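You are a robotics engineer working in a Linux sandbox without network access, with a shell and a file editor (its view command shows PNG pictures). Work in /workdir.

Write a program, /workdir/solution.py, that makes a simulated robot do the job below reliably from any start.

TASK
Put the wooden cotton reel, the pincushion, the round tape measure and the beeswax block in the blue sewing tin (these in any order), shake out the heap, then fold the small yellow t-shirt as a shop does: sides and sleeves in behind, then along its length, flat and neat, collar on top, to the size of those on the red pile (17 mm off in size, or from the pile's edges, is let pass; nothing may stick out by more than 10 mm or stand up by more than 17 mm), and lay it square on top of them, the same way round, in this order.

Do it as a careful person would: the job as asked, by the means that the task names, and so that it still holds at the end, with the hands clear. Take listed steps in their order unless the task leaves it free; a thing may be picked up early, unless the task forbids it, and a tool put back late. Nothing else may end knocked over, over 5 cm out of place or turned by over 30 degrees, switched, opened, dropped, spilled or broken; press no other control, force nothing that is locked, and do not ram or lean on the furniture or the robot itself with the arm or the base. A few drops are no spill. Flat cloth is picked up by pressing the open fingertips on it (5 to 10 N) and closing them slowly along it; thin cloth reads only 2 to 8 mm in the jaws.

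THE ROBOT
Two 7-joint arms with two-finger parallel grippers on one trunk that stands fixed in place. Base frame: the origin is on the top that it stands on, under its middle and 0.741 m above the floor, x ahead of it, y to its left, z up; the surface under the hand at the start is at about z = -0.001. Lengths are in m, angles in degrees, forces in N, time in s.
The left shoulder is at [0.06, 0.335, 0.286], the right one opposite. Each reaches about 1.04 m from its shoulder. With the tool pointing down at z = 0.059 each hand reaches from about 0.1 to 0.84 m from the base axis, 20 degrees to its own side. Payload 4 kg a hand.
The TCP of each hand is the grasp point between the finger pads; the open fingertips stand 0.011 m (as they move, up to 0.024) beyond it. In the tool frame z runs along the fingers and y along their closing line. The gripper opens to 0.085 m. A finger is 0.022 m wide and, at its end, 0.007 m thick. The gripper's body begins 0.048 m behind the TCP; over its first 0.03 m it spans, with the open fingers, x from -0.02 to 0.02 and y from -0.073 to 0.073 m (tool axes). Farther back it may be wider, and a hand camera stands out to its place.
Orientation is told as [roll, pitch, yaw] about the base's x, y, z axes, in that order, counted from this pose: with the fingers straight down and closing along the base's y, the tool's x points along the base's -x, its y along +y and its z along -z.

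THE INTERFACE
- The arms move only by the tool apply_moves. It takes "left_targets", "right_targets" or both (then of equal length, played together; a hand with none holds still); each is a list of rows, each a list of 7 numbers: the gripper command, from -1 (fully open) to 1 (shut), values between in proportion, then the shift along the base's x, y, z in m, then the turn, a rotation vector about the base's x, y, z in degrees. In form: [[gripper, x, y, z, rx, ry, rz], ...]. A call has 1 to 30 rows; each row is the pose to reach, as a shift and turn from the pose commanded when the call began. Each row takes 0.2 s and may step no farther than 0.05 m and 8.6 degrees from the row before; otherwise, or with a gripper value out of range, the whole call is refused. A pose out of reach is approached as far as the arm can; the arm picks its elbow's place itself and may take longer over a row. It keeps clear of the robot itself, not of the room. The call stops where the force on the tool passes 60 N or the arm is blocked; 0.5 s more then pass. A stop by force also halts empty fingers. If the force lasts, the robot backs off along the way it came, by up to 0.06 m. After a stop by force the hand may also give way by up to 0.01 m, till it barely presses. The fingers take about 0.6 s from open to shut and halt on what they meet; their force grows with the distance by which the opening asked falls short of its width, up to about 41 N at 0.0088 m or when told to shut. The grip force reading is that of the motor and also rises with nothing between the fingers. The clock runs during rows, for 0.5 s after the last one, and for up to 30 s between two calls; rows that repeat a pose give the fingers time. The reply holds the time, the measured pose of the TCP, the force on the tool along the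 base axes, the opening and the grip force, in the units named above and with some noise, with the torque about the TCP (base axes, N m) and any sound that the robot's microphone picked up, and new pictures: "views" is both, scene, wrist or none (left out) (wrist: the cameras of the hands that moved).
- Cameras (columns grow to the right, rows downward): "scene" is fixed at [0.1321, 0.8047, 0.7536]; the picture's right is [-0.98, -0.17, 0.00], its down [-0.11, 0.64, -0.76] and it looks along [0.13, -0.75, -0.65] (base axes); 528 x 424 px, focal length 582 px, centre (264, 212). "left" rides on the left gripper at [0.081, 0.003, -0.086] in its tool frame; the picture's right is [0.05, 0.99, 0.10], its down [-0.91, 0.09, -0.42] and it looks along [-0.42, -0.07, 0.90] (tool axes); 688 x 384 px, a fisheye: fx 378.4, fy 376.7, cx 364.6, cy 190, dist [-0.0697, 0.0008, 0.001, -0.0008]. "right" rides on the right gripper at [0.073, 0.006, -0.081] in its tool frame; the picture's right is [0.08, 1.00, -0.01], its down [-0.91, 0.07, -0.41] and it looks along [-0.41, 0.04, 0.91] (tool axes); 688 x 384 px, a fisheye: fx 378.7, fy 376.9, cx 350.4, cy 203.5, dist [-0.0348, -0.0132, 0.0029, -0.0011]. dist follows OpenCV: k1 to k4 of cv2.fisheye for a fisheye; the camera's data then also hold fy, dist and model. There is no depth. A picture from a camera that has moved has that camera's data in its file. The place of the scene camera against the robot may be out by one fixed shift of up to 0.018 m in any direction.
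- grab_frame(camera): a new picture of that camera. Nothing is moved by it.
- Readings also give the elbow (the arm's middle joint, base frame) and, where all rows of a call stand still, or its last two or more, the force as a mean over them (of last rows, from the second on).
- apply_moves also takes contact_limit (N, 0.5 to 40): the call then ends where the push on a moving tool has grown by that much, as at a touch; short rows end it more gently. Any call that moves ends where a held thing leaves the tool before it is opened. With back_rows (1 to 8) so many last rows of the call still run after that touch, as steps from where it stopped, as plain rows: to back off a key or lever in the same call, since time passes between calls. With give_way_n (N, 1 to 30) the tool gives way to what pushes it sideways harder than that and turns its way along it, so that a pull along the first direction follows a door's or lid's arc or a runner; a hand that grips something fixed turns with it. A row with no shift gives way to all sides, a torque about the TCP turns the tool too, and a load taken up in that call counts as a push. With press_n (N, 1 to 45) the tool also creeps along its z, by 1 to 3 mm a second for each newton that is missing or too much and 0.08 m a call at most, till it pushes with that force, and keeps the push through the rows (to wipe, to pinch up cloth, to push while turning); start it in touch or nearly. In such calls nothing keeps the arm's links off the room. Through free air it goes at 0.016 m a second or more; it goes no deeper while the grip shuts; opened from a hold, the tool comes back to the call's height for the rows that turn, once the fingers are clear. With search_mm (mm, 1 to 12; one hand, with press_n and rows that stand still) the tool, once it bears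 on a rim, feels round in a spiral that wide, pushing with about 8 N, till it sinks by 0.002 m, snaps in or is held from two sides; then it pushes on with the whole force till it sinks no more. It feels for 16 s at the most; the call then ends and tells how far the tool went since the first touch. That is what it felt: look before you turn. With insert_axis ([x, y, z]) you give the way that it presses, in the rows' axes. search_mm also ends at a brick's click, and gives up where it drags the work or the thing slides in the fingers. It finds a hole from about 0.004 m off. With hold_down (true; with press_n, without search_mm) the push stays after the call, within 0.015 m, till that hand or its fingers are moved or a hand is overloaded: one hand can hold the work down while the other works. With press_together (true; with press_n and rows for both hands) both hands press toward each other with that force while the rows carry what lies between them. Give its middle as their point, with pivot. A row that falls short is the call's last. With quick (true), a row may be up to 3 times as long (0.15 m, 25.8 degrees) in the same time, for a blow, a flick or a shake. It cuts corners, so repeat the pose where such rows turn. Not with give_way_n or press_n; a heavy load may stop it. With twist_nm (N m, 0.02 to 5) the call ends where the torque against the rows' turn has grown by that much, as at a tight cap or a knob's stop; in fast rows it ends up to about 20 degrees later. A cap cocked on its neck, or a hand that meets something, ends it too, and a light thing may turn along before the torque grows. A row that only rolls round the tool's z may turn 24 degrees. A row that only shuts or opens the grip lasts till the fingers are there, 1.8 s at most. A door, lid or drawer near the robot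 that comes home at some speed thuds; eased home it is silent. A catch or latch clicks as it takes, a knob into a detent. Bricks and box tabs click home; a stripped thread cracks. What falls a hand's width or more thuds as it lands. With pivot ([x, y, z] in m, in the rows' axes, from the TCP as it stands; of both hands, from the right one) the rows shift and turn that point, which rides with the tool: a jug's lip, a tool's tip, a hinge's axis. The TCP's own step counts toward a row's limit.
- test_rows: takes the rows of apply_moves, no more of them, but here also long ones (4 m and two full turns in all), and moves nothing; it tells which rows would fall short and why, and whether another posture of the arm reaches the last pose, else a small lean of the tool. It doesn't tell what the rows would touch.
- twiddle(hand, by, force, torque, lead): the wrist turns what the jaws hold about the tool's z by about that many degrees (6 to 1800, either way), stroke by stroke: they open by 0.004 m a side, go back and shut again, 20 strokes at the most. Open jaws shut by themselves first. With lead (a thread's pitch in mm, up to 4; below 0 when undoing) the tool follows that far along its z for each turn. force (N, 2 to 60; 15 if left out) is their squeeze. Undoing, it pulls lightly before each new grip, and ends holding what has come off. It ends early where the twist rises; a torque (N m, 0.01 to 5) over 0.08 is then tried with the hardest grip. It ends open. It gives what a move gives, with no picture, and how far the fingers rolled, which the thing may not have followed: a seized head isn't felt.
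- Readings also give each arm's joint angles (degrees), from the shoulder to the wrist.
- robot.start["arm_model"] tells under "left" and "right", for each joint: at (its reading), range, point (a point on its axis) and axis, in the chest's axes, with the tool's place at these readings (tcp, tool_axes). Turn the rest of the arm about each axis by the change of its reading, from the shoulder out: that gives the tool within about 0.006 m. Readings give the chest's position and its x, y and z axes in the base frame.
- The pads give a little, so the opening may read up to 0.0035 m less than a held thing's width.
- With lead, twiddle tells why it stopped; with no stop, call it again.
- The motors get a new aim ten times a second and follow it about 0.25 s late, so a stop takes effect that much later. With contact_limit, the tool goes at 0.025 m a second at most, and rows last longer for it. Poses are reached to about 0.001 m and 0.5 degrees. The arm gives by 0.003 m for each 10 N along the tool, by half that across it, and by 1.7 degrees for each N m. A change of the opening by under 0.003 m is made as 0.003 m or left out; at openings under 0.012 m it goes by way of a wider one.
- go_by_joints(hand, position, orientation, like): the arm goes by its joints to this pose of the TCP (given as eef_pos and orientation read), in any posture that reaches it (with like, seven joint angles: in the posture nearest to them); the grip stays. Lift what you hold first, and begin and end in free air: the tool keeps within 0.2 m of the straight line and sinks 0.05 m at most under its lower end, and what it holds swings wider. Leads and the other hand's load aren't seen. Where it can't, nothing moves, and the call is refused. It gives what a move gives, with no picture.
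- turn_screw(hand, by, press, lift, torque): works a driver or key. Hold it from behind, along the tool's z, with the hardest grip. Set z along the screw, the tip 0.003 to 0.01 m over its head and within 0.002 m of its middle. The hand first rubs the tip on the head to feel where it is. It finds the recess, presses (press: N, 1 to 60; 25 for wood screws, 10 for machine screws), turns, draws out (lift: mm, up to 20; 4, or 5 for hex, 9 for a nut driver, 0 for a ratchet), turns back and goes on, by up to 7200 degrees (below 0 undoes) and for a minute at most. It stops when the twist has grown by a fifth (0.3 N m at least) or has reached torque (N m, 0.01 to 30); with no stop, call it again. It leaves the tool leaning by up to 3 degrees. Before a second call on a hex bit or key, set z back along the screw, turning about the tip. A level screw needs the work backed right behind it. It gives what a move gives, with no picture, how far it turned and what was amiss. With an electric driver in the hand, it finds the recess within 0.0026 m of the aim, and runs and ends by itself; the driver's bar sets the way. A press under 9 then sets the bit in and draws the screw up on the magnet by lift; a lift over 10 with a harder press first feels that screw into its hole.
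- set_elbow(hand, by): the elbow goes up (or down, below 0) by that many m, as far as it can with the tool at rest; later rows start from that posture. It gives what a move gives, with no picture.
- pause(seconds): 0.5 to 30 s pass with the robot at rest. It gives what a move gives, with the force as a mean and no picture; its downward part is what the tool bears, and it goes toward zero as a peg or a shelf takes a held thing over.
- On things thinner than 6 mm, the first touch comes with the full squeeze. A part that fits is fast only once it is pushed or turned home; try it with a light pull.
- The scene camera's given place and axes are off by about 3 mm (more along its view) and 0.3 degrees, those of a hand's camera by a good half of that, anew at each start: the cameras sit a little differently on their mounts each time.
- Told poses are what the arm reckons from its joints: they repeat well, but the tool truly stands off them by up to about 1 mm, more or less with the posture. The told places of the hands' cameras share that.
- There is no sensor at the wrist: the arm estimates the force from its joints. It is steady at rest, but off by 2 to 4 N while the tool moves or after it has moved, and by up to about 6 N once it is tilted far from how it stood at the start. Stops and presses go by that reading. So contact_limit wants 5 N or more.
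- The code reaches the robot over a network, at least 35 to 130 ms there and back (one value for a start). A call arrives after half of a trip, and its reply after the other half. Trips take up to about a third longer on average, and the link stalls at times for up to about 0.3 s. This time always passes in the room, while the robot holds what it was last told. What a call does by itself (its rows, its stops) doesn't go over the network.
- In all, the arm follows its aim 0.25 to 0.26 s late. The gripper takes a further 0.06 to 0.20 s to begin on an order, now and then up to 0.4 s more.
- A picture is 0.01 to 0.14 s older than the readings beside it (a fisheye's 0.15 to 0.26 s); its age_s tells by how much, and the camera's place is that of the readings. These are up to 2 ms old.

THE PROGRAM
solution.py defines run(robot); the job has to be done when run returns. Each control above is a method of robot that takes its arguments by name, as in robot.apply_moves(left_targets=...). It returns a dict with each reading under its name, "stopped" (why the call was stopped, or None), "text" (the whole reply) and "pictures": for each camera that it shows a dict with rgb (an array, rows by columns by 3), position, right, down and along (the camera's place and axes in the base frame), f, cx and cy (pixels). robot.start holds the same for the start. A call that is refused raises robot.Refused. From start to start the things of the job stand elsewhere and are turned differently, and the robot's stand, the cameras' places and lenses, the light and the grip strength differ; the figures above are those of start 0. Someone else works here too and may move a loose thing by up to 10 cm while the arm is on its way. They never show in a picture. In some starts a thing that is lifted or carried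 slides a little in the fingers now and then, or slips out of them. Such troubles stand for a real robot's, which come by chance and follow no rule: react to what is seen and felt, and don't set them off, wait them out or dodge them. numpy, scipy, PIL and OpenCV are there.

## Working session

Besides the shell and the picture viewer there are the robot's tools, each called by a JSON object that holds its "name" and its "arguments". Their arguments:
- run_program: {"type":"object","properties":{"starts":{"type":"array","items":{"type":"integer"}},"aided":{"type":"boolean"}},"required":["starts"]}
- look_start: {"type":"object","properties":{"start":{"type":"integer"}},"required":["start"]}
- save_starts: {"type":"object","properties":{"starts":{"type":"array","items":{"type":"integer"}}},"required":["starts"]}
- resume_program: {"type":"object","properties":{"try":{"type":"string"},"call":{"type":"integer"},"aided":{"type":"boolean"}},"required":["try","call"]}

Start 0 reads:
t: 0.0
left_eef_pos: [0.4028, 0.4809, 0.2908]
left_orientation: [0.0, 0.0, 0.1]
left_ft_force: [0.0, 0.0, 0.0]
left_ft_torque: [0.0, 0.0, 0.0]
left_finger_gap: 0.0851
left_gripper_force: 0.1
left_joint angles: [3.3, 11.0, 33.1, 98.9, -6.3, 71.9, -148.8]
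left_elbow: [0.1441, 0.3319, 0.698]
right_eef_pos: [0.3769, 0.0072, 0.3581]
right_orientation: [0.1, -0.1, 0.0]
right_ft_force: [0.0, 0.0, 0.0]
right_ft_torque: [0.0, 0.0, 0.0]
right_finger_gap: 0.0851
right_gripper_force: 0.0
right_joint angles: [46.7, 20.6, 0.2, 71.7, 0.0, 87.6, 133.5]
right_elbow: [0.165, -0.2258, 0.6799]
chest position: [-0.0001, 0.0001, 0.2857]
chest axes: [[1.0, 0.0002, 0.0], [-0.0002, 1.0, 0.0], [0.0, 0.0, 1.0]]
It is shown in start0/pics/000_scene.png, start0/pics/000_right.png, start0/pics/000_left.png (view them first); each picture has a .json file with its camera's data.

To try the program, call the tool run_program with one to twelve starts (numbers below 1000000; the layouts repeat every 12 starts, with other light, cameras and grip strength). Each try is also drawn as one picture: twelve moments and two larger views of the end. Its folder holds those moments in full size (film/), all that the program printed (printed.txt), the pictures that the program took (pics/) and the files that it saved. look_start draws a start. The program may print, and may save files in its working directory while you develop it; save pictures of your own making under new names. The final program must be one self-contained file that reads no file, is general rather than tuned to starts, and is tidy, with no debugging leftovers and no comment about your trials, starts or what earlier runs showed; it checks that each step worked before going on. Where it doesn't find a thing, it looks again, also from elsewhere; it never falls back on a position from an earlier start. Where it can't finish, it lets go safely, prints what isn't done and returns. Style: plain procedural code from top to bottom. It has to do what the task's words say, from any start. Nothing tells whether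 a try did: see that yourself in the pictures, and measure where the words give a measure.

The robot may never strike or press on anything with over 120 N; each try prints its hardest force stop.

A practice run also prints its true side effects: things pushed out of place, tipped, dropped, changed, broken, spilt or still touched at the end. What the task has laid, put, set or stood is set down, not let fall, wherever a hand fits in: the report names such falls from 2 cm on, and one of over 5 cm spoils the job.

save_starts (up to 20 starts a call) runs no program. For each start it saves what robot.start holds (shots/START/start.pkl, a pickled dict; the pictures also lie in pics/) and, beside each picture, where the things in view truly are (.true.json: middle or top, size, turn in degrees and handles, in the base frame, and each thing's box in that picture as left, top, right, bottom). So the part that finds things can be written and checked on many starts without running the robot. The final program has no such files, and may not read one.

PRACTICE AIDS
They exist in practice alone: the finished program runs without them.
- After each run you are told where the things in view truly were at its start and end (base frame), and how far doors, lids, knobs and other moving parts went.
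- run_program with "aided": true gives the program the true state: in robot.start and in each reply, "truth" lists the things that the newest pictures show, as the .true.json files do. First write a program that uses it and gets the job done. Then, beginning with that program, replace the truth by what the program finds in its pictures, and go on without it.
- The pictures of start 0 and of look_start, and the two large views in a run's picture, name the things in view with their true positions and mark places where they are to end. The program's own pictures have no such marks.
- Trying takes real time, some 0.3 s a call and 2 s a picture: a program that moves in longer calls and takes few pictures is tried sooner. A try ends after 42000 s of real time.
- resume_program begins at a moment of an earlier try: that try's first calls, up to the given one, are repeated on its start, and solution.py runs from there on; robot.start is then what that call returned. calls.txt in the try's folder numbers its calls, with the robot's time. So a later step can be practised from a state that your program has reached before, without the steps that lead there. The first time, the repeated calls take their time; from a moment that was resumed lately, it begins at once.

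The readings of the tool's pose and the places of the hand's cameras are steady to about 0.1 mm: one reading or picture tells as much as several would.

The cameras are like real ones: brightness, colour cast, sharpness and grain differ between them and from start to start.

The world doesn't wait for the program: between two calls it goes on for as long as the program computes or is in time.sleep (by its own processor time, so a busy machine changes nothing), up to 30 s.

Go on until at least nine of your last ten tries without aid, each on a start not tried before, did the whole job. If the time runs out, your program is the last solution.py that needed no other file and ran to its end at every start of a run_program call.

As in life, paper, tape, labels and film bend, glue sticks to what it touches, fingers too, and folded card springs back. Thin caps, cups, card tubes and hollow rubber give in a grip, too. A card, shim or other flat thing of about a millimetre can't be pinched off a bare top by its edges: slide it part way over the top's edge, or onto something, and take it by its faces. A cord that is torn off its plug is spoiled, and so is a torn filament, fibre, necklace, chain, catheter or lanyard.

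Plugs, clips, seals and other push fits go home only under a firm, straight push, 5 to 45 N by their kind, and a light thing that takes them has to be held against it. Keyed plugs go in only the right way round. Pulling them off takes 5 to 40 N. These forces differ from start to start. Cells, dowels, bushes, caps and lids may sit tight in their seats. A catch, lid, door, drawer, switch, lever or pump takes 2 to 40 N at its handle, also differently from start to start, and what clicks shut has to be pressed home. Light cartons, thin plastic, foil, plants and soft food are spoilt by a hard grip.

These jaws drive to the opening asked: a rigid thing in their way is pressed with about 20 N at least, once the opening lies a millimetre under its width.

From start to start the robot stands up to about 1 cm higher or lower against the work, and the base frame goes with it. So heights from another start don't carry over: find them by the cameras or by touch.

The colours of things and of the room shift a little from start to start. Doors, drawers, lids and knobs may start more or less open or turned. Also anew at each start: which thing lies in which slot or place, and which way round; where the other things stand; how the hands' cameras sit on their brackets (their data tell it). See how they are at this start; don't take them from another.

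```bash
cd /workdir && ls -laR . | head -50 && cat start0/pics/*.json && nproc && free -g && python3 -c "import cv2, scipy, numpy; print(cv2.__version__, scipy.__version__, numpy.__version__)"
```

```text
.:
total 16
drwxr-xr-x  4 agent agent 4096 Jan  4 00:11 .
drwxr-xr-x 22 root  root  4096 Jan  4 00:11 ..
drwxr-xr-x  2 agent agent 4096 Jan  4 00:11 pics
drwxr-xr-x  3 agent agent 4096 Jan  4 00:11 start0

./pics:
total 8
drwxr-xr-x 2 agent agent 4096 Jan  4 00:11 .
drwxr-xr-x 4 agent agent 4096 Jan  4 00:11 ..

./start0:
total 12
drwxr-xr-x 3 agent agent 4096 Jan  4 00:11 .
drwxr-xr-x 4 agent agent 4096 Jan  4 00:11 ..
drwxr-xr-x 2 agent agent 4096 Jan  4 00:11 pics

./start0/pics:
total 1024
drwxr-xr-x 2 agent agent   4096 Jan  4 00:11 .
drwxr-xr-x 3 agent agent   4096 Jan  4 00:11 ..
-rw-r--r-- 1 agent agent    275 Jan  1  1970 000_left.json
-rw-r--r-- 1 agent agent 385440 Jan  1  1970 000_left.png
-rw-r--r-- 1 agent agent    276 Jan  1  1970 000_right.json
-rw-r--r-- 1 agent agent 334388 Jan  1  1970 000_right.png
-rw-r--r-- 1 agent agent    198 Jan  1  1970 000_scene.json
-rw-r--r-- 1 agent agent 299516 Jan  1  1970 000_scene.png
{"position": [0.3225, 0.4823, 0.3764], "right": [-0.0521, 0.9939, -0.097], "down": [0.9061, 0.0878, 0.4137], "along": [0.4197, -0.0664, -0.9052], "f": 378.4, "cx": 364.6, "cy": 190.0, "fy": 376.7, "dist": [-0.0697, 0.0008, 0.001, -0.0008], "model": "fisheye", "age_s": 0.223}{"position": [0.3043, 0.0134, 0.4389], "right": [-0.0819, 0.9966, 0.0099], "down": [0.9105, 0.0708, 0.4074], "along": [0.4053, 0.0423, -0.9132], "f": 378.7, "cx": 350.4, "cy": 203.5, "fy": 376.9, "dist": [-0.0348, -0.0132, 0.0029, -0.0011], "model": "fisheye", "age_s": 0.176}{"position": [0.1321, 0.8047, 0.7536], "right": [-0.9848, -0.1736, 0.0], "down": [-0.1125, 0.6381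, -0.7617], "along": [0.1322, -0.7502, -0.6479], "f": 582.5, "cx": 264.0, "cy": 212.0, "age_s": 0.04}2
               total        used        free      shared  buff/cache   available
Mem:               3           0           3           0           0           3
Swap:              0           0           0
4.12.0 1.16.1 2.3.5
```

View /workdir/start0/pics/000_scene.png

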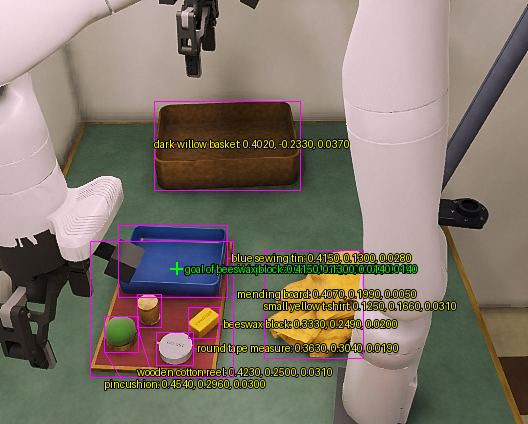

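View /workdir/start0/pics/000_right.png

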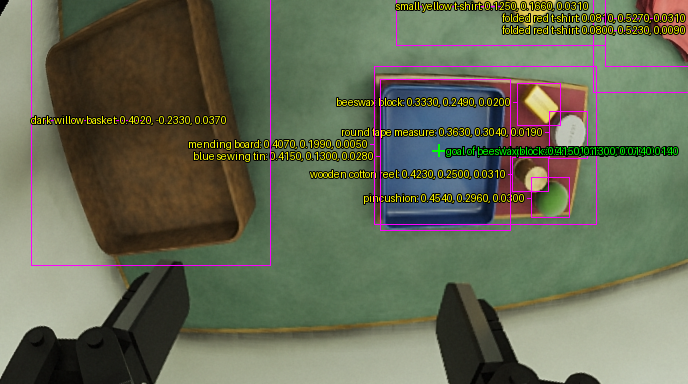

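View /workdir/start0/pics/000_left.png

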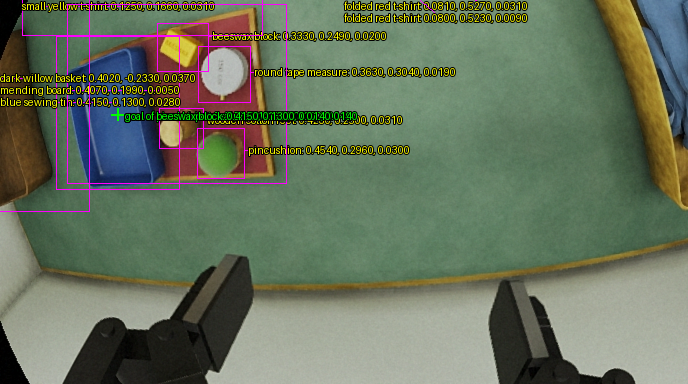

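{"name": "save_starts", "arguments": {"starts": [0,1,2,3,4,5,6,7,8,9,10,11]}}

```text
shots/0: start.pkl, pics/000_scene.true.json, pics/000_right.true.json, pics/000_left.true.json
shots/1: start.pkl, pics/000_scene.true.json, pics/000_right.true.json, pics/000_left.true.json
shots/2: start.pkl, pics/000_scene.true.json, pics/000_right.true.json, pics/000_left.true.json
shots/3: start.pkl, pics/000_scene.true.json, pics/000_right.true.json, pics/000_left.true.json
shots/4: start.pkl, pics/000_scene.true.json, pics/000_right.true.json, pics/000_left.true.json
shots/5: start.pkl, pics/000_scene.true.json, pics/000_right.true.json, pics/000_left.true.json
shots/6: start.pkl, pics/000_scene.true.json, pics/000_right.true.json, pics/000_left.true.json
shots/7: start.pkl, pics/000_scene.true.json, pics/000_right.true.json, pics/000_left.true.json
shots/8: start.pkl, pics/000_scene.true.json, pics/000_right.true.json, pics/000_left.true.json
shots/9: start.pkl, pics/000_scene.true.json, pics/000_right.true.json, pics/000_left.true.json
shots/10: start.pkl, pics/000_scene.true.json, pics/000_right.true.json, pics/000_left.true.json
shots/11: start.pkl, pics/000_scene.true.json, pics/000_right.true.json, pics/000_left.true.json
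```

{"name": "look_start", "arguments": {"start": 1}}

```text
t: 0.0
left_eef_pos: [0.4594, 0.4956, 0.3314]
left_orientation: [0.0, 0.0, 0.0]
left_ft_force: [0.0, 0.0, 0.0]
left_ft_torque: [0.0, 0.0, 0.0]
left_finger_gap: 0.0851
left_gripper_force: 0.0
left_joint angles: [4.9, 18.8, 39.5, 82.9, -11.9, 82.6, -145.4]
left_elbow: [0.199, 0.325, 0.6829]
right_eef_pos: [0.3754, -0.0241, 0.3681]
right_orientation: [0.0, 0.0, 0.0]
right_ft_force: [0.0, 0.0, 0.0]
right_ft_torque: [0.0, 0.0, 0.0]
right_finger_gap: 0.0851
right_gripper_force: 0.1
right_joint angles: [44.3, 17.3, 0.5, 74.5, -0.2, 88.2, 136.2]
right_elbow: [0.1531, -0.2458, 0.6881]
chest position: [0.0, -0.0003, 0.2859]
chest axes: [[1.0, -0.0002, 0.0], [0.0002, 1.0, 0.0], [0.0, 0.0, 1.0]]
pictures: runs/002_start1/pics/000_scene.png, runs/002_start1/pics/000_right.png, runs/002_start1/pics/000_left.png
```

```bash
cd /workdir && ls shots/0 shots/0/pics; cat shots/0/pics/*.true.json; python3 -c "
import pickle
s=pickle.load(open('shots/0/start.pkl','rb'))
for k,v in s.items():
    if k!='pictures': print(k,':',v)
for k,v in s['pictures'].items():
    print(k,{a:b for a,b in v.items() if a!='rgb'})
"
python3 -c "
from PIL import Image
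W=Image.new('RGB',(528*4,424*3))
for i in range(12):
    W.paste(Image.open(f'shots/{i}/pics/000_scene.png'),(528*(i%4),424*(i//4)))
W.save('pics/scenes.png')
for c in ['left','right']:
  W=Image.new('RGB',(688*3,384*4))
  for i in range(12):
    W.paste(Image.open(f'shots/{i}/pics/000_{c}.png'),(688*(i%3),384*(i//3)))
  W.save(f'pics/{c}s.png')
"
```

```text
shots/0:
pics
start.pkl

shots/0/pics:
000_left.json
000_left.png
000_left.true.json
000_right.json
000_right.png
000_right.true.json
000_scene.json
000_scene.png
000_scene.true.json
{"time_s": 0.0, "things": [{"name": "wooden cotton reel", "centre": [0.423, 0.25, 0.031], "size": [0.032, 0.032, 0.042], "yaw": 168.0, "tilt": 0, "foot_top_z": [0.01, 0.052], "box": [159, 108, 203, 148]}, {"name": "blue sewing tin inside", "top": [0.415, 0.13, 0.014], "size": [0.13, 0.16], "yaw": 97.0}, {"name": "pincushion", "centre": [0.454, 0.296, 0.03], "size": [0.048, 0.048, 0.04], "yaw": 8.0, "tilt": 0, "foot_top_z": [0.01, 0.05], "box": [197, 128, 244, 178]}, {"name": "round tape measure", "centre": [0.363, 0.304, 0.019], "size": [0.05, 0.05, 0.018], "yaw": -3.0, "tilt": 0, "foot_top_z": [0.01, 0.028], "box": [198, 46, 250, 102]}, {"name": "beeswax block", "centre": [0.333, 0.249, 0.02], "size": [0.045, 0.028, 0.02], "yaw": 60.0, "tilt": 0, "foot_top_z": [0.01, 0.03], "box": [157, 23, 208, 71]}, {"name": "small yellow t-shirt", "centre": [0.125, 0.166, 0.031], "corners": [[0.241, 0.224, 0.011], [0.16, 0.271, 0.001], [0.031, 0.086, 0.003], [0.082, 0.061, 0.003]], "top_z": 0.111, "own_corners": [[0.135, 0.086, 0.001], [0.121, 0.158, 0.001], [0.223, 0.223, 0.0], [0.051, 0.104, 0.0]], "lies_open": 0.21, "neck": [0.142, 0.253, 0.005], "box": [22, -190, 262, 35]}, {"name": "blue sewing tin", "centre": [0.415, 0.13, 0.028], "size": [0.14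, 0.17, 0.035], "yaw": 97.0, "tilt": 0, "foot_top_z": [0.01, 0.045], "box": [56, 36, 179, 189]}, {"name": "mending board", "centre": [0.407, 0.199, 0.005], "size": [0.29, 0.19, 0.011], "yaw": -83.0, "tilt": 0, "foot_top_z": [-0.001, 0.01], "box": [67, 4, 286, 183]}, {"name": "folded red t-shirt", "centre": [0.081, 0.527, 0.031], "size": [0.189, 0.229, 0.021], "yaw": -99.0, "tilt": 0, "foot_top_z": [0.02, 0.041], "box": [344, -199, 609, -41]}, {"name": "dark willow basket", "centre": [0.402, -0.233, 0.037], "size": [0.3, 0.23, 0.075], "yaw": 14.0, "tilt": 0, "foot_top_z": [-0.001, 0.074], "box": [-27, -19, 89, 211]}, {"name": "folded red t-shirt", "centre": [0.08, 0.523, 0.009], "size": [0.189, 0.229, 0.021], "yaw": -101.0, "tilt": 0, "foot_top_z": [-0.003, 0.022], "box": [344, -120, 525, -64]}]}{"time_s": 0.0, "things": [{"name": "wooden cotton reel", "centre": [0.423, 0.25, 0.031], "size": [0.032, 0.032, 0.042], "yaw": 168.0, "tilt": 0, "foot_top_z": [0.01, 0.052], "box": [512, 157, 548, 191]}, {"name": "blue sewing tin inside", "top": [0.415, 0.13, 0.014], "size": [0.13, 0.16], "yaw": 97.0}, {"name": "pincushion", "centre": [0.454, 0.296, 0.03], "size": [0.048, 0.048, 0.04], "yaw": 8.0, "tilt": 0, "foot_top_z": [0.01, 0.05], "box": [531, 177, 569, 217]}, {"name": "round tape measure", "centre": [0.363, 0.304, 0.019], "size": [0.05, 0.05, 0.018], "yaw": -3.0, "tilt": 0, "foot_top_z": [0.01, 0.028], "box": [549, 111, 587, 158]}, {"name": "beeswax block", "centre": [0.333, 0.249, 0.02], "size": [0.045, 0.028, 0.02], "yaw": 60.0, "tilt": 0, "foot_top_z": [0.01, 0.03], "box": [517, 83, 560, 125]}, {"name": "small yellow t-shirt", "centre": [0.125, 0.166, 0.031], "corners": [[0.241, 0.224, 0.011], [0.16, 0.271, 0.001], [0.031, 0.086, 0.003], [0.082, 0.061, 0.003]], "top_z":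 0.111, "own_corners": [[0.135, 0.086, 0.001], [0.121, 0.158, 0.001], [0.223, 0.223, 0.0], [0.051, 0.104, 0.0]], "lies_open": 0.21, "neck": [0.142, 0.253, 0.005], "box": [396, -146, 605, 45]}, {"name": "blue sewing tin", "centre": [0.415, 0.13, 0.028], "size": [0.14, 0.17, 0.035], "yaw": 97.0, "tilt": 0, "foot_top_z": [0.01, 0.045], "box": [380, 79, 510, 230]}, {"name": "mending board", "centre": [0.407, 0.199, 0.005], "size": [0.29, 0.19, 0.011], "yaw": -83.0, "tilt": 0, "foot_top_z": [-0.001, 0.01], "box": [374, 66, 596, 224]}, {"name": "folded red t-shirt", "centre": [0.081, 0.527, 0.031], "size": [0.189, 0.229, 0.021], "yaw": -99.0, "tilt": 0, "foot_top_z": [0.02, 0.041], "box": [593, -106, 741, 92]}, {"name": "dark willow basket", "centre": [0.402, -0.233, 0.037], "size": [0.3, 0.23, 0.075], "yaw": 14.0, "tilt": 0, "foot_top_z": [-0.001, 0.074], "box": [31, -28, 270, 265]}, {"name": "folded red t-shirt", "centre": [0.08, 0.523, 0.009], "size": [0.189, 0.229, 0.021], "yaw": -101.0, "tilt": 0, "foot_top_z": [-0.003, 0.022], "box": [605, -70, 694, 66]}]}{"time_s": 0.0, "things": [{"name": "wooden cotton reel", "centre": [0.423, 0.25, 0.031], "size": [0.032, 0.032, 0.042], "yaw": 168.0, "tilt": 0, "foot_top_z": [0.01, 0.052], "box": [137, 294, 161, 327]}, {"name": "blue sewing tin inside", "top": [0.415, 0.13, 0.014], "size": [0.13, 0.16], "yaw": 97.0}, {"name": "pincushion", "centre": [0.454, 0.296, 0.03], "size": [0.048, 0.048, 0.04], "yaw": 8.0, "tilt": 0, "foot_top_z": [0.01, 0.05], "box": [104, 316, 138, 352]}, {"name": "round tape measure", "centre": [0.363, 0.304, 0.019], "size": [0.05, 0.05, 0.018], "yaw": -3.0, "tilt": 0, "foot_top_z": [0.01, 0.028], "box": [156, 332, 193, 365]}, {"name": "beeswax block", "centre": [0.333, 0.249, 0.02], "size": [0.045, 0.028, 0.02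], "yaw": 60.0, "tilt": 0, "foot_top_z": [0.01, 0.03], "box": [188, 307, 219, 338]}, {"name": "small yellow t-shirt", "centre": [0.125, 0.166, 0.031], "corners": [[0.241, 0.224, 0.011], [0.16, 0.271, 0.001], [0.031, 0.086, 0.003], [0.082, 0.061, 0.003]], "top_z": 0.111, "own_corners": [[0.135, 0.086, 0.001], [0.121, 0.158, 0.001], [0.223, 0.223, 0.0], [0.051, 0.104, 0.0]], "lies_open": 0.21, "neck": [0.142, 0.253, 0.005], "box": [264, 250, 363, 358]}, {"name": "blue sewing tin", "centre": [0.415, 0.13, 0.028], "size": [0.14, 0.17, 0.035], "yaw": 97.0, "tilt": 0, "foot_top_z": [0.01, 0.045], "box": [118, 225, 227, 297]}, {"name": "mending board", "centre": [0.407, 0.199, 0.005], "size": [0.29, 0.19, 0.011], "yaw": -83.0, "tilt": 0, "foot_top_z": [-0.001, 0.01], "box": [90, 241, 233, 377]}, {"name": "folded red t-shirt", "centre": [0.081, 0.527, 0.031], "size": [0.189, 0.229, 0.021], "yaw": -99.0, "tilt": 0, "foot_top_z": [0.02, 0.041]}, {"name": "dark willow basket", "centre": [0.402, -0.233, 0.037], "size": [0.3, 0.23, 0.075], "yaw": 14.0, "tilt": 0, "foot_top_z": [-0.001, 0.074], "box": [154, 101, 300, 190]}, {"name": "folded red t-shirt", "centre": [0.08, 0.523, 0.009], "size": [0.189, 0.229, 0.021], "yaw": -101.0, "tilt": 0, "foot_top_z": [-0.003, 0.022]}]}stopped : None
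text : t: 0.0
left_eef_pos: [0.4028, 0.4809, 0.2908]
left_orientation: [0.0, 0.0, 0.1]
left_ft_force: [0.0, 0.0, 0.0]
left_ft_torque: [0.0, 0.0, 0.0]
left_finger_gap: 0.0851
left_gripper_force: 0.1
left_joint angles: [3.3, 11.0, 33.1, 98.9, -6.3, 71.9, -148.8]
left_elbow: [0.1441, 0.3319, 0.698]
right_eef_pos: [0.3769, 0.0072, 0.3581]
right_orientation: [0.1, -0.1, 0.0]
right_ft_force: [0.0, 0.0, 0.0]
right_ft_torque: [0.0, 0.0, 0.0]
right_finger_gap: 0.0851
right_gripper_force: 0.0
right_joint angles: [46.7, 20.6, 0.2, 71.7, 0.0, 87.6, 133.5]
right_elbow: [0.165, -0.2258, 0.6799]
chest position: [-0.0001, 0.0001, 0.2857]
chest axes: [[1.0, 0.0002, 0.0], [-0.0002, 1.0, 0.0], [0.0, 0.0, 1.0]]
t : 0.0
left_eef_pos : [0.4028, 0.4809, 0.2908]
left_orientation : [0.0, 0.0, 0.1]
left_ft_force : [0.0, 0.0, 0.0]
left_ft_torque : [0.0, 0.0, 0.0]
left_finger_gap : 0.0851
left_gripper_force : 0.1
left_joint angles : [3.3, 11.0, 33.1, 98.9, -6.3, 71.9, -148.8]
left_elbow : [0.1441, 0.3319, 0.698]
right_eef_pos : [0.3769, 0.0072, 0.3581]
right_orientation : [0.1, -0.1, 0.0]
right_ft_force : [0.0, 0.0, 0.0]
right_ft_torque : [0.0, 0.0, 0.0]
right_finger_gap : 0.0851
right_gripper_force : 0.0
right_joint angles : [46.7, 20.6, 0.2, 71.7, 0.0, 87.6, 133.5]
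right_elbow : [0.165, -0.2258, 0.6799]
chest position : [-0.0001, 0.0001, 0.2857]
chest axes : [[1.0, 0.0002, 0.0], [-0.0002, 1.0, 0.0], [0.0, 0.0, 1.0]]
arm_model : {'left': {'at': [3.34, 11.0, 33.1, 98.87, -6.3, 71.95, -148.84], 'range': [[-175.0, 175.0], [-126.0, 126.0], [-175.0, 175.0], [2.0, 145.0], [-175.0, 175.0], [-117.0, 117.0], [-175.0, 175.0]], 'point': [[0.06, 0.33, -0.1283], [0.0603, 0.3354, 0.0], [0.1008, 0.3394, 0.2065], [0.1439, 0.3315, 0.4124], [0.3165, 0.4288, 0.3473], [0.4027, 0.4809, 0.3145], [0.4029, 0.4807, 0.147]], 'axis': [[0.0, 0.0, -1.0], [0.0582, 0.9983, 0.0], [0.1905, -0.0111, 0.9816], [-0.4864, 0.8675, 0.1042], [0.8131, 0.4931, -0.3094], [-0.5186, 0.855, -0.0001], [0.0005, 0.0002, -1.0]], 'slides': [False, False, False, False, False, False, False], 'tcp': [0.403, 0.4808, 0.005], 'tool_axes': [[-1.0, -0.0014, -0.0005], [-0.0014, 1.0, 0.0002], [0.0005, 0.0002, -1.0]]}, 'right': {'at': [46.7, 20.56, 0.15, 71.69, -0.05, 87.61, 133.45], 'range': [[-175.0, 175.0], [-126.0, 126.0], [-175.0, 175.0], [2.0, 145.0], [-175.0, 175.0], [-117.0, 117.0], [-175.0, 175.0]], 'point': [[0.06, -0.33, -0.1283], [0.0639, -0.3337, 0.0], [0.1192, -0.2843, 0.197], [0.1652, -0.2261, 0.394], [0.3038, -0.0705, 0.3858], [0.3765, 0.0064, 0.3817], [0.3767, 0.0069, 0.2142]], 'axis': [[0.0, 0.0, 1.0], [-0.7278, 0.6858, 0.0], [-0.2408, -0.2556, -0.9363], [-0.7261, 0.6876, -0.0009], [-0.6871, -0.7255, 0.0391], [-0.7261, 0.6876, -0.0001], [-0.0019, -0.0018, 1.0]], 'slides': [False, False, False, False, False, False, False], 'tcp': [0.3769, 0.0071, 0.0722], 'tool_axes': [[-1.0, -0.0002, -0.0019], [-0.0002, 1.0, 0.0018], [0.0019, 0.0018, -1.0]]}}
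scene {'position': array([0.1321, 0.8047, 0.7536]), 'right': array([-0.9848, -0.1736,  0.    ]), 'down': array([-0.1125,  0.6381, -0.7617]), 'along': array([ 0.1322, -0.7502, -0.6479]), 'f': 582.5, 'cx': 264.0, 'cy': 212.0, 'age_s': 0.04}
right {'position': array([0.3043, 0.0134, 0.4389]), 'right': array([-0.0819,  0.9966,  0.0099]), 'down': array([0.9105, 0.0708, 0.4074]), 'along': array([ 0.4053,  0.0423, -0.9132]), 'f': 378.7, 'cx': 350.4, 'cy': 203.5, 'fy': 376.9, 'dist': array([-0.0348, -0.0132,  0.0029, -0.0011]), 'model': 'fisheye', 'age_s': 0.176}
left {'position': array([0.3225, 0.4823, 0.3764]), 'right': array([-0.0521,  0.9939, -0.097 ]), 'down': array([0.9061, 0.0878, 0.4137]), 'along': array([ 0.4197, -0.0664, -0.9052]), 'f': 378.4, 'cx': 364.6, 'cy': 190.0, 'fy': 376.7, 'dist': array([-0.0697,  0.0008,  0.001 , -0.0008]), 'model': 'fisheye', 'age_s': 0.223}
```

View /workdir/pics/scenes.png

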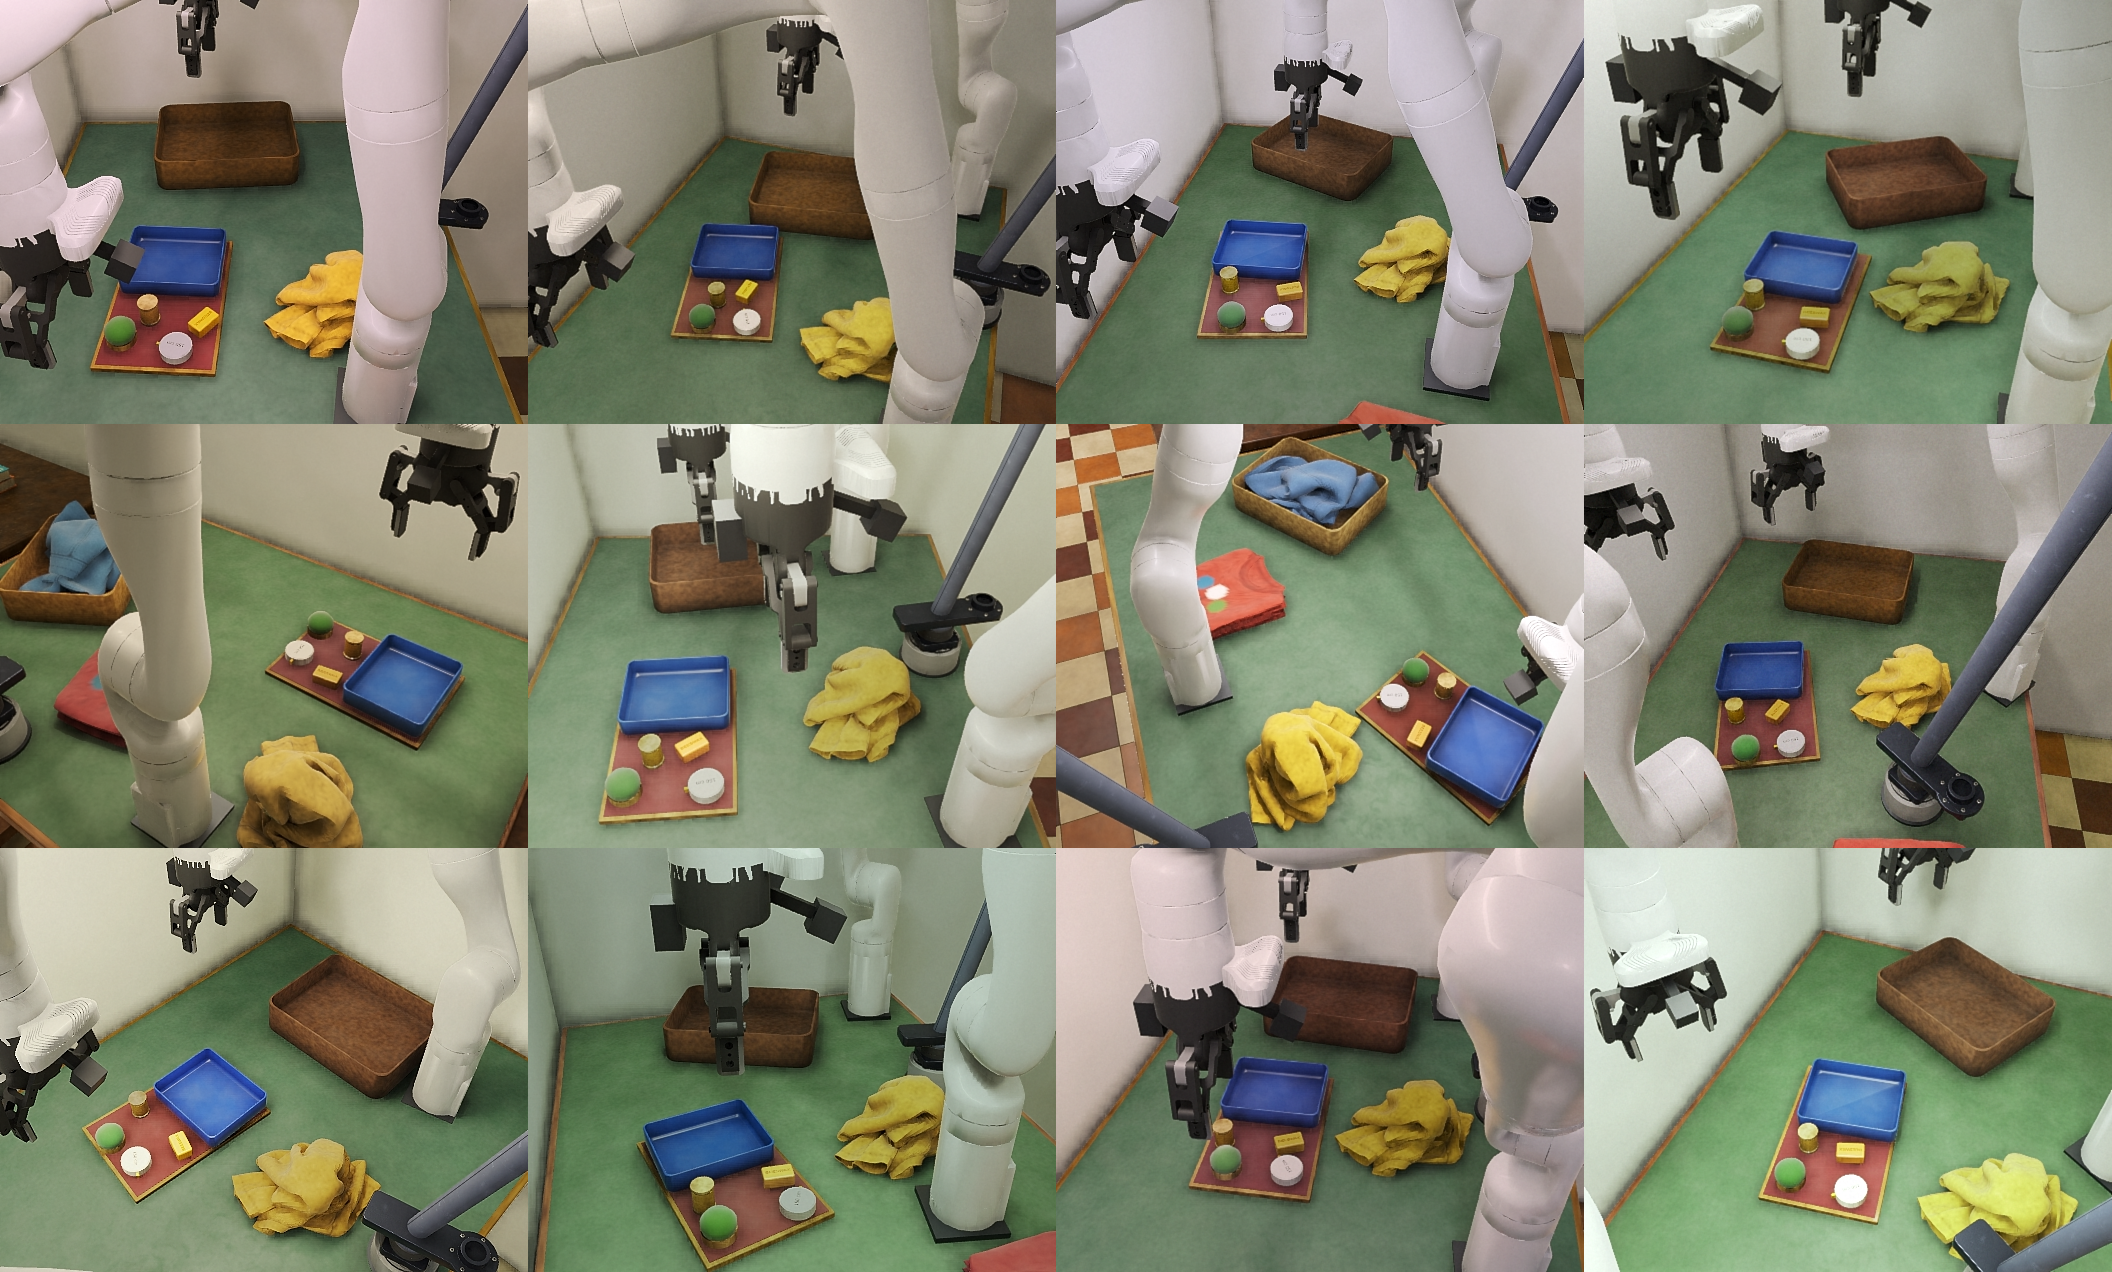

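```bash
cd /workdir && python3 -c "
import json,pickle
for i in range(12):
    T={}
    for c in ['scene','left','right']:
        for t in json.load(open(f'shots/{i}/pics/000_{c}.true.json'))['things']:
            t.pop('box',None)
            T[json.dumps(t)]=t
    s=pickle.load(open(f'shots/{i}/start.pkl','rb'))
    print('---',i,s['left_eef_pos'],s['right_eef_pos'],s['pictures']['scene']['position'],s['chest position'], s['arm_model']['left']['point'][0], s['arm_model']['right']['point'][0])
    for t in sorted(T.values(),key=lambda t:t['name']):
        if 'inside' in t['name']: continue
        if i>1 and t['name'] in ('beeswax block','pincushion','round tape measure','wooden cotton reel'): continue
        print(' ',t['name'],*[f'{v}' for k,v in t.items() if k not in('name','corners','tilt')])
"
```

```text
--- 0 [0.4028, 0.4809, 0.2908] [0.3769, 0.0072, 0.3581] [0.1321 0.8047 0.7536] [-0.0001, 0.0001, 0.2857] [0.06, 0.33, -0.1283] [0.06, -0.33, -0.1283]
  beeswax block [0.333, 0.249, 0.02] [0.045, 0.028, 0.02] 60.0 [0.01, 0.03]
  blue sewing tin [0.415, 0.13, 0.028] [0.14, 0.17, 0.035] 97.0 [0.01, 0.045]
  dark willow basket [0.402, -0.233, 0.037] [0.3, 0.23, 0.075] 14.0 [-0.001, 0.074]
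  folded red t-shirt [0.081, 0.527, 0.031] [0.189, 0.229, 0.021] -99.0 [0.02, 0.041]
  folded red t-shirt [0.08, 0.523, 0.009] [0.189, 0.229, 0.021] -101.0 [-0.003, 0.022]
  mending board [0.407, 0.199, 0.005] [0.29, 0.19, 0.011] -83.0 [-0.001, 0.01]
  pincushion [0.454, 0.296, 0.03] [0.048, 0.048, 0.04] 8.0 [0.01, 0.05]
  round tape measure [0.363, 0.304, 0.019] [0.05, 0.05, 0.018] -3.0 [0.01, 0.028]
  small yellow t-shirt [0.125, 0.166, 0.031] 0.111 [[0.135, 0.086, 0.001], [0.121, 0.158, 0.001], [0.223, 0.223, 0.0], [0.051, 0.104, 0.0]] 0.21 [0.142, 0.253, 0.005]
  wooden cotton reel [0.423, 0.25, 0.031] [0.032, 0.032, 0.042] 168.0 [0.01, 0.052]
--- 1 [0.4594, 0.4956, 0.3314] [0.3754, -0.0241, 0.3681] [0.0699 0.8126 0.8028] [0.0, -0.0003, 0.2859] [0.06, 0.33, -0.1283] [0.06, -0.33, -0.1283]
  beeswax block [0.424, 0.135, 0.012] [0.045, 0.028, 0.02] 85.0 [0.002, 0.022]
  blue sewing tin [0.49, 0.042, 0.02] [0.14, 0.17, 0.035] 107.0 [0.002, 0.037]
  blue shorts [0.417, 0.742, 0.043] 0.106 [[0.432, 0.802, 0.012], [0.341, 0.737, 0.012], [0.316, 0.751, 0.037], [0.416, 0.843, 0.016]] 0.19 [0.336, 0.712, 0.056]
  dark willow basket [0.391, -0.208, 0.029] [0.3, 0.23, 0.075] 12.0 [-0.009, 0.066]
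  mending board [0.469, 0.109, -0.003] [0.29, 0.19, 0.011] -73.0 [-0.009, 0.002]
  pincushion [0.472, 0.23, 0.022] [0.048, 0.048, 0.04] 50.0 [0.002, 0.042]
  round tape measure [0.393, 0.204, 0.011] [0.05, 0.05, 0.018] -54.0 [0.002, 0.02]
  small yellow t-shirt [0.168, 0.163, 0.023] 0.103 [[0.149, 0.084, -0.007], [0.162, 0.157, -0.008], [0.28, 0.183, -0.008], [0.078, 0.129, -0.008]] 0.21 [0.213, 0.239, -0.003]
  wicker basket [0.409, 0.736, 0.029] [0.3, 0.23, 0.075] 25.0 [-0.009, 0.066]
  wooden cotton reel [0.469, 0.173, 0.023] [0.032, 0.032, 0.042] -149.0 [0.002, 0.044]
--- 2 [0.4888, 0.5448, 0.3089] [0.3704, 0.0647, 0.2558] [0.1723 0.9155 0.7238] [-0.0001, -0.0, 0.2858] [0.06, 0.33, -0.1283] [0.06, -0.33, -0.1283]
  blue sewing tin [0.45, 0.138, 0.021] [0.14, 0.17, 0.035] -84.0 [0.004, 0.039]
  blue shorts [0.331, 0.847, 0.044] 0.107 [[0.353, 0.905, 0.014], [0.255, 0.852, 0.014], [0.232, 0.868, 0.038], [0.342, 0.947, 0.017]] 0.2 [0.247, 0.827, 0.058]
  dark willow basket [0.403, -0.25, 0.03] [0.3, 0.23, 0.075] -20.0 [-0.007, 0.068]
  mending board [0.439, 0.198, -0.002] [0.29, 0.19, 0.011] -78.0 [-0.007, 0.004]
  small yellow t-shirt [0.153, 0.093, 0.024] 0.103 [[0.177, 0.015, -0.006], [0.151, 0.084, -0.006], [0.242, 0.165, -0.006], [0.091, 0.02, -0.006]] 0.21 [0.155, 0.182, -0.002]
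--- 3 [0.4502, 0.4362, 0.3731] [0.3739, 0.0413, 0.3486] [0.1883 0.8841 0.6515] [0.0001, 0.0, 0.286] [0.06, 0.33, -0.1283] [0.06, -0.33, -0.1283]
  blue sewing tin [0.463, 0.102, 0.021] [0.14, 0.17, 0.035] 91.0 [0.004, 0.039]
  dark willow basket [0.346, -0.235, 0.03] [0.3, 0.23, 0.075] 30.0 [-0.007, 0.068]
  folded red t-shirt [0.205, 0.502, 0.024] [0.189, 0.229, 0.021] -85.0 [0.013, 0.034]
  folded red t-shirt [0.209, 0.503, 0.003] [0.189, 0.229, 0.021] -86.0 [-0.01, 0.015]
  mending board [0.451, 0.16, -0.002] [0.29, 0.19, 0.011] -90.0 [-0.007, 0.004]
  small yellow t-shirt [0.213, 0.087, 0.024] 0.104 [[0.209, 0.006, -0.006], [0.208, 0.08, -0.006], [0.321, 0.125, -0.006], [0.13, 0.04, -0.006]] 0.21 [0.246, 0.17, -0.002]
--- 4 [0.4572, -0.045, 0.3872] [0.3592, -0.514, 0.3531] [-0.2529 -0.6853  0.7081] [0.0, 0.0, 0.2858] [0.06, 0.33, -0.1283] [0.06, -0.33, -0.1283]
  blue sewing tin [0.448, -0.483, 0.023] [0.14, 0.17, 0.035] 88.0 [0.005, 0.04]
  blue shorts [0.388, 0.218, 0.046] 0.109 [[0.399, 0.28, 0.015], [0.312, 0.209, 0.015], [0.286, 0.221, 0.04], [0.38, 0.319, 0.019]] 0.19 [0.309, 0.184, 0.059]
  folded red t-shirt [0.201, -0.106, 0.025] [0.189, 0.229, 0.021] -79.0 [0.015, 0.036]
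  mending board [0.45, -0.413, 0.0] [0.29, 0.19, 0.011] -92.0 [-0.006, 0.005]
  small yellow t-shirt [0.158, -0.46, 0.026] 0.105 [[0.159, -0.541, -0.004], [0.154, -0.467, -0.005], [0.263, -0.415, -0.005], [0.078, -0.513, -0.005]] 0.21 [0.184, -0.375, 0.0]
--- 5 [0.3227, 0.3275, 0.3878] [0.3734, -0.0397, 0.2958] [0.388  0.7349 0.7201] [0.0, 0.0, 0.2859] [0.06, 0.33, -0.1283] [0.06, -0.33, -0.1283]
  blue sewing tin [0.452, 0.039, 0.027] [0.14, 0.17, 0.035] 84.0 [0.01, 0.045]
  dark willow basket [0.339, -0.324, 0.036] [0.3, 0.23, 0.075] -1.0 [-0.001, 0.074]
  folded red t-shirt [0.179, 0.505, 0.03] [0.189, 0.229, 0.021] -104.0 [0.02, 0.04]
  folded red t-shirt [0.179, 0.497, 0.009] [0.189, 0.229, 0.021] -105.0 [-0.004, 0.021]
  mending board [0.459, 0.108, 0.004] [0.29, 0.19, 0.011] -96.0 [-0.001, 0.01]
  small yellow t-shirt [0.152, 0.1, 0.03] 0.11 [[0.172, 0.021, 0.0], [0.15, 0.092, 0.0], [0.243, 0.169, 0.0], [0.087, 0.03, 0.0]] 0.21 [0.158, 0.189, 0.005]
--- 6 [0.5036, 0.427, 0.2862] [0.4552, -0.0632, 0.2813] [ 0.0521 -0.284   0.8946] [0.0, 0.0, 0.2857] [0.06, 0.33, -0.1283] [0.06, -0.33, -0.1283]
  blue sewing tin [0.478, 0.024, 0.02] [0.14, 0.17, 0.035] 124.0 [0.002, 0.037]
  blue shorts [0.444, 0.724, 0.043] 0.106 [[0.507, 0.717, 0.012], [0.43, 0.798, 0.012], [0.44, 0.825, 0.037], [0.544, 0.738, 0.016]] 0.2 [0.405, 0.8, 0.056]
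  dark willow basket [0.297, -0.299, 0.029] [0.3, 0.23, 0.075] -14.0 [-0.009, 0.066]
  folded red t-shirt [0.171, 0.513, 0.022] [0.189, 0.229, 0.021] -82.0 [0.012, 0.033]
  folded red t-shirt [0.176, 0.515, 0.001] [0.189, 0.229, 0.021] -84.0 [-0.011, 0.014]
  mending board [0.452, 0.078, -0.003] [0.29, 0.19, 0.011] -67.0 [-0.009, 0.002]
  small yellow t-shirt [0.184, 0.113, 0.023] 0.102 [[0.181, 0.032, -0.007], [0.18, 0.105, -0.007], [0.292, 0.151, -0.008], [0.102, 0.064, -0.008]] 0.21 [0.217, 0.196, -0.004]
  wicker basket [0.437, 0.73, 0.029] [0.3, 0.23, 0.075] -57.0 [-0.009, 0.066]
--- 7 [0.4041, 0.219, 0.3538] [0.4494, -0.0964, 0.3152] [-0.2498  0.3661  0.73  ] [-0.0, 0.0, 0.2859] [0.06, 0.33, -0.1283] [0.06, -0.33, -0.1283]
  blue sewing tin [0.395, 0.043, 0.023] [0.14, 0.17, 0.035] 142.0 [0.005, 0.04]
  dark willow basket [0.517, -0.305, 0.032] [0.3, 0.23, 0.075] 36.0 [-0.006, 0.069]
  mending board [0.33, 0.077, 0.0] [0.29, 0.19, 0.011] -33.0 [-0.006, 0.005]
  small yellow t-shirt [0.171, -0.161, 0.026] 0.105 [[0.237, -0.208, -0.004], [0.174, -0.169, -0.004], [0.196, -0.05, -0.005], [0.167, -0.257, -0.005]] 0.21 [0.117, -0.091, 0.0]
--- 8 [0.4172, 0.1933, 0.3313] [0.496, -0.2217, 0.2859] [0.0085 0.3974 0.8529] [-0.0002, 0.0001, 0.2858] [0.06, 0.33, -0.1283] [0.06, -0.33, -0.1283]
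  blue sewing tin [0.421, -0.092, 0.029] [0.14, 0.17, 0.035] 76.0 [0.011, 0.046]
  dark willow basket [0.268, -0.4, 0.038] [0.3, 0.23, 0.075] -14.0 [0.0, 0.075]
  folded red t-shirt [0.273, 0.348, 0.031] [0.189, 0.229, 0.021] -115.0 [0.021, 0.042]
  folded red t-shirt [0.271, 0.339, 0.01] [0.189, 0.229, 0.021] -117.0 [-0.002, 0.022]
  mending board [0.451, -0.027, 0.006] [0.29, 0.19, 0.011] -110.0 [0.0, 0.011]
  small yellow t-shirt [0.178, -0.023, 0.032] 0.111 [[0.179, -0.104, 0.001], [0.174, -0.031, 0.001], [0.283, 0.022, 0.001], [0.098, -0.076, 0.001]] 0.21 [0.205, 0.061, 0.006]
--- 9 [0.3625, 0.4529, 0.3465] [0.3759, 0.0113, 0.2816] [0.3379 0.8998 0.5791] [0.0001, 0.0001, 0.2857] [0.06, 0.33, -0.1283] [0.06, -0.33, -0.1283]
  blue sewing tin [0.415, 0.177, 0.02] [0.14, 0.17, 0.035] 111.0 [0.002, 0.037]
  dark willow basket [0.348, -0.216, 0.029] [0.3, 0.23, 0.075] -11.0 [-0.009, 0.066]
  mending board [0.386, 0.233, -0.003] [0.29, 0.19, 0.011] -65.0 [-0.009, 0.002]
  small yellow t-shirt [0.102, 0.154, 0.023] 0.102 [[0.108, 0.073, -0.007], [0.098, 0.146, -0.008], [0.204, 0.205, -0.008], [0.026, 0.096, -0.008]] 0.21 [0.124, 0.24, -0.004]
--- 10 [0.4031, 0.3646, 0.3188] [0.374, -0.0411, 0.325] [0.2492 0.7856 0.7136] [0.0002, -0.0, 0.2858] [0.06, 0.33, -0.1283] [0.06, -0.33, -0.1283]
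  blue sewing tin [0.41, 0.017, 0.024] [0.14, 0.17, 0.035] 88.0 [0.007, 0.042]
  dark willow basket [0.314, -0.279, 0.033] [0.3, 0.23, 0.075] -8.0 [-0.004, 0.071]
  folded red t-shirt [0.191, 0.504, 0.027] [0.189, 0.229, 0.021] -100.0 [0.016, 0.037]
  folded red t-shirt [0.192, 0.496, 0.006] [0.189, 0.229, 0.021] -101.0 [-0.007, 0.018]
  mending board [0.413, 0.087, 0.001] [0.29, 0.19, 0.011] -92.0 [-0.004, 0.007]
  small yellow t-shirt [0.171, 0.076, 0.028] 0.107 [[0.16, -0.005, -0.003], [0.165, 0.069, -0.003], [0.281, 0.105, -0.003], [0.084, 0.035, -0.003]] 0.21 [0.21, 0.155, 0.001]
--- 11 [0.4032, 0.2206, 0.3094] [0.4898, -0.2358, 0.3201] [-0.1311  0.3211  0.7845] [-0.0, 0.0001, 0.2856] [0.06, 0.33, -0.1283] [0.06, -0.33, -0.1283]
  blue sewing tin [0.39, -0.043, 0.023] [0.14, 0.17, 0.035] -46.0 [0.005, 0.04]
  dark willow basket [0.471, -0.372, 0.032] [0.3, 0.23, 0.075] 4.0 [-0.006, 0.069]
  mending board [0.352, 0.013, 0.0] [0.29, 0.19, 0.011] -48.0 [-0.006, 0.005]
  small yellow t-shirt [0.094, -0.114, 0.026] 0.105 [[0.133, -0.186, -0.005], [0.094, -0.123, -0.005], [0.167, -0.026, -0.005], [0.048, -0.198, -0.005]] 0.21 [0.079, -0.027, 0.0]
```

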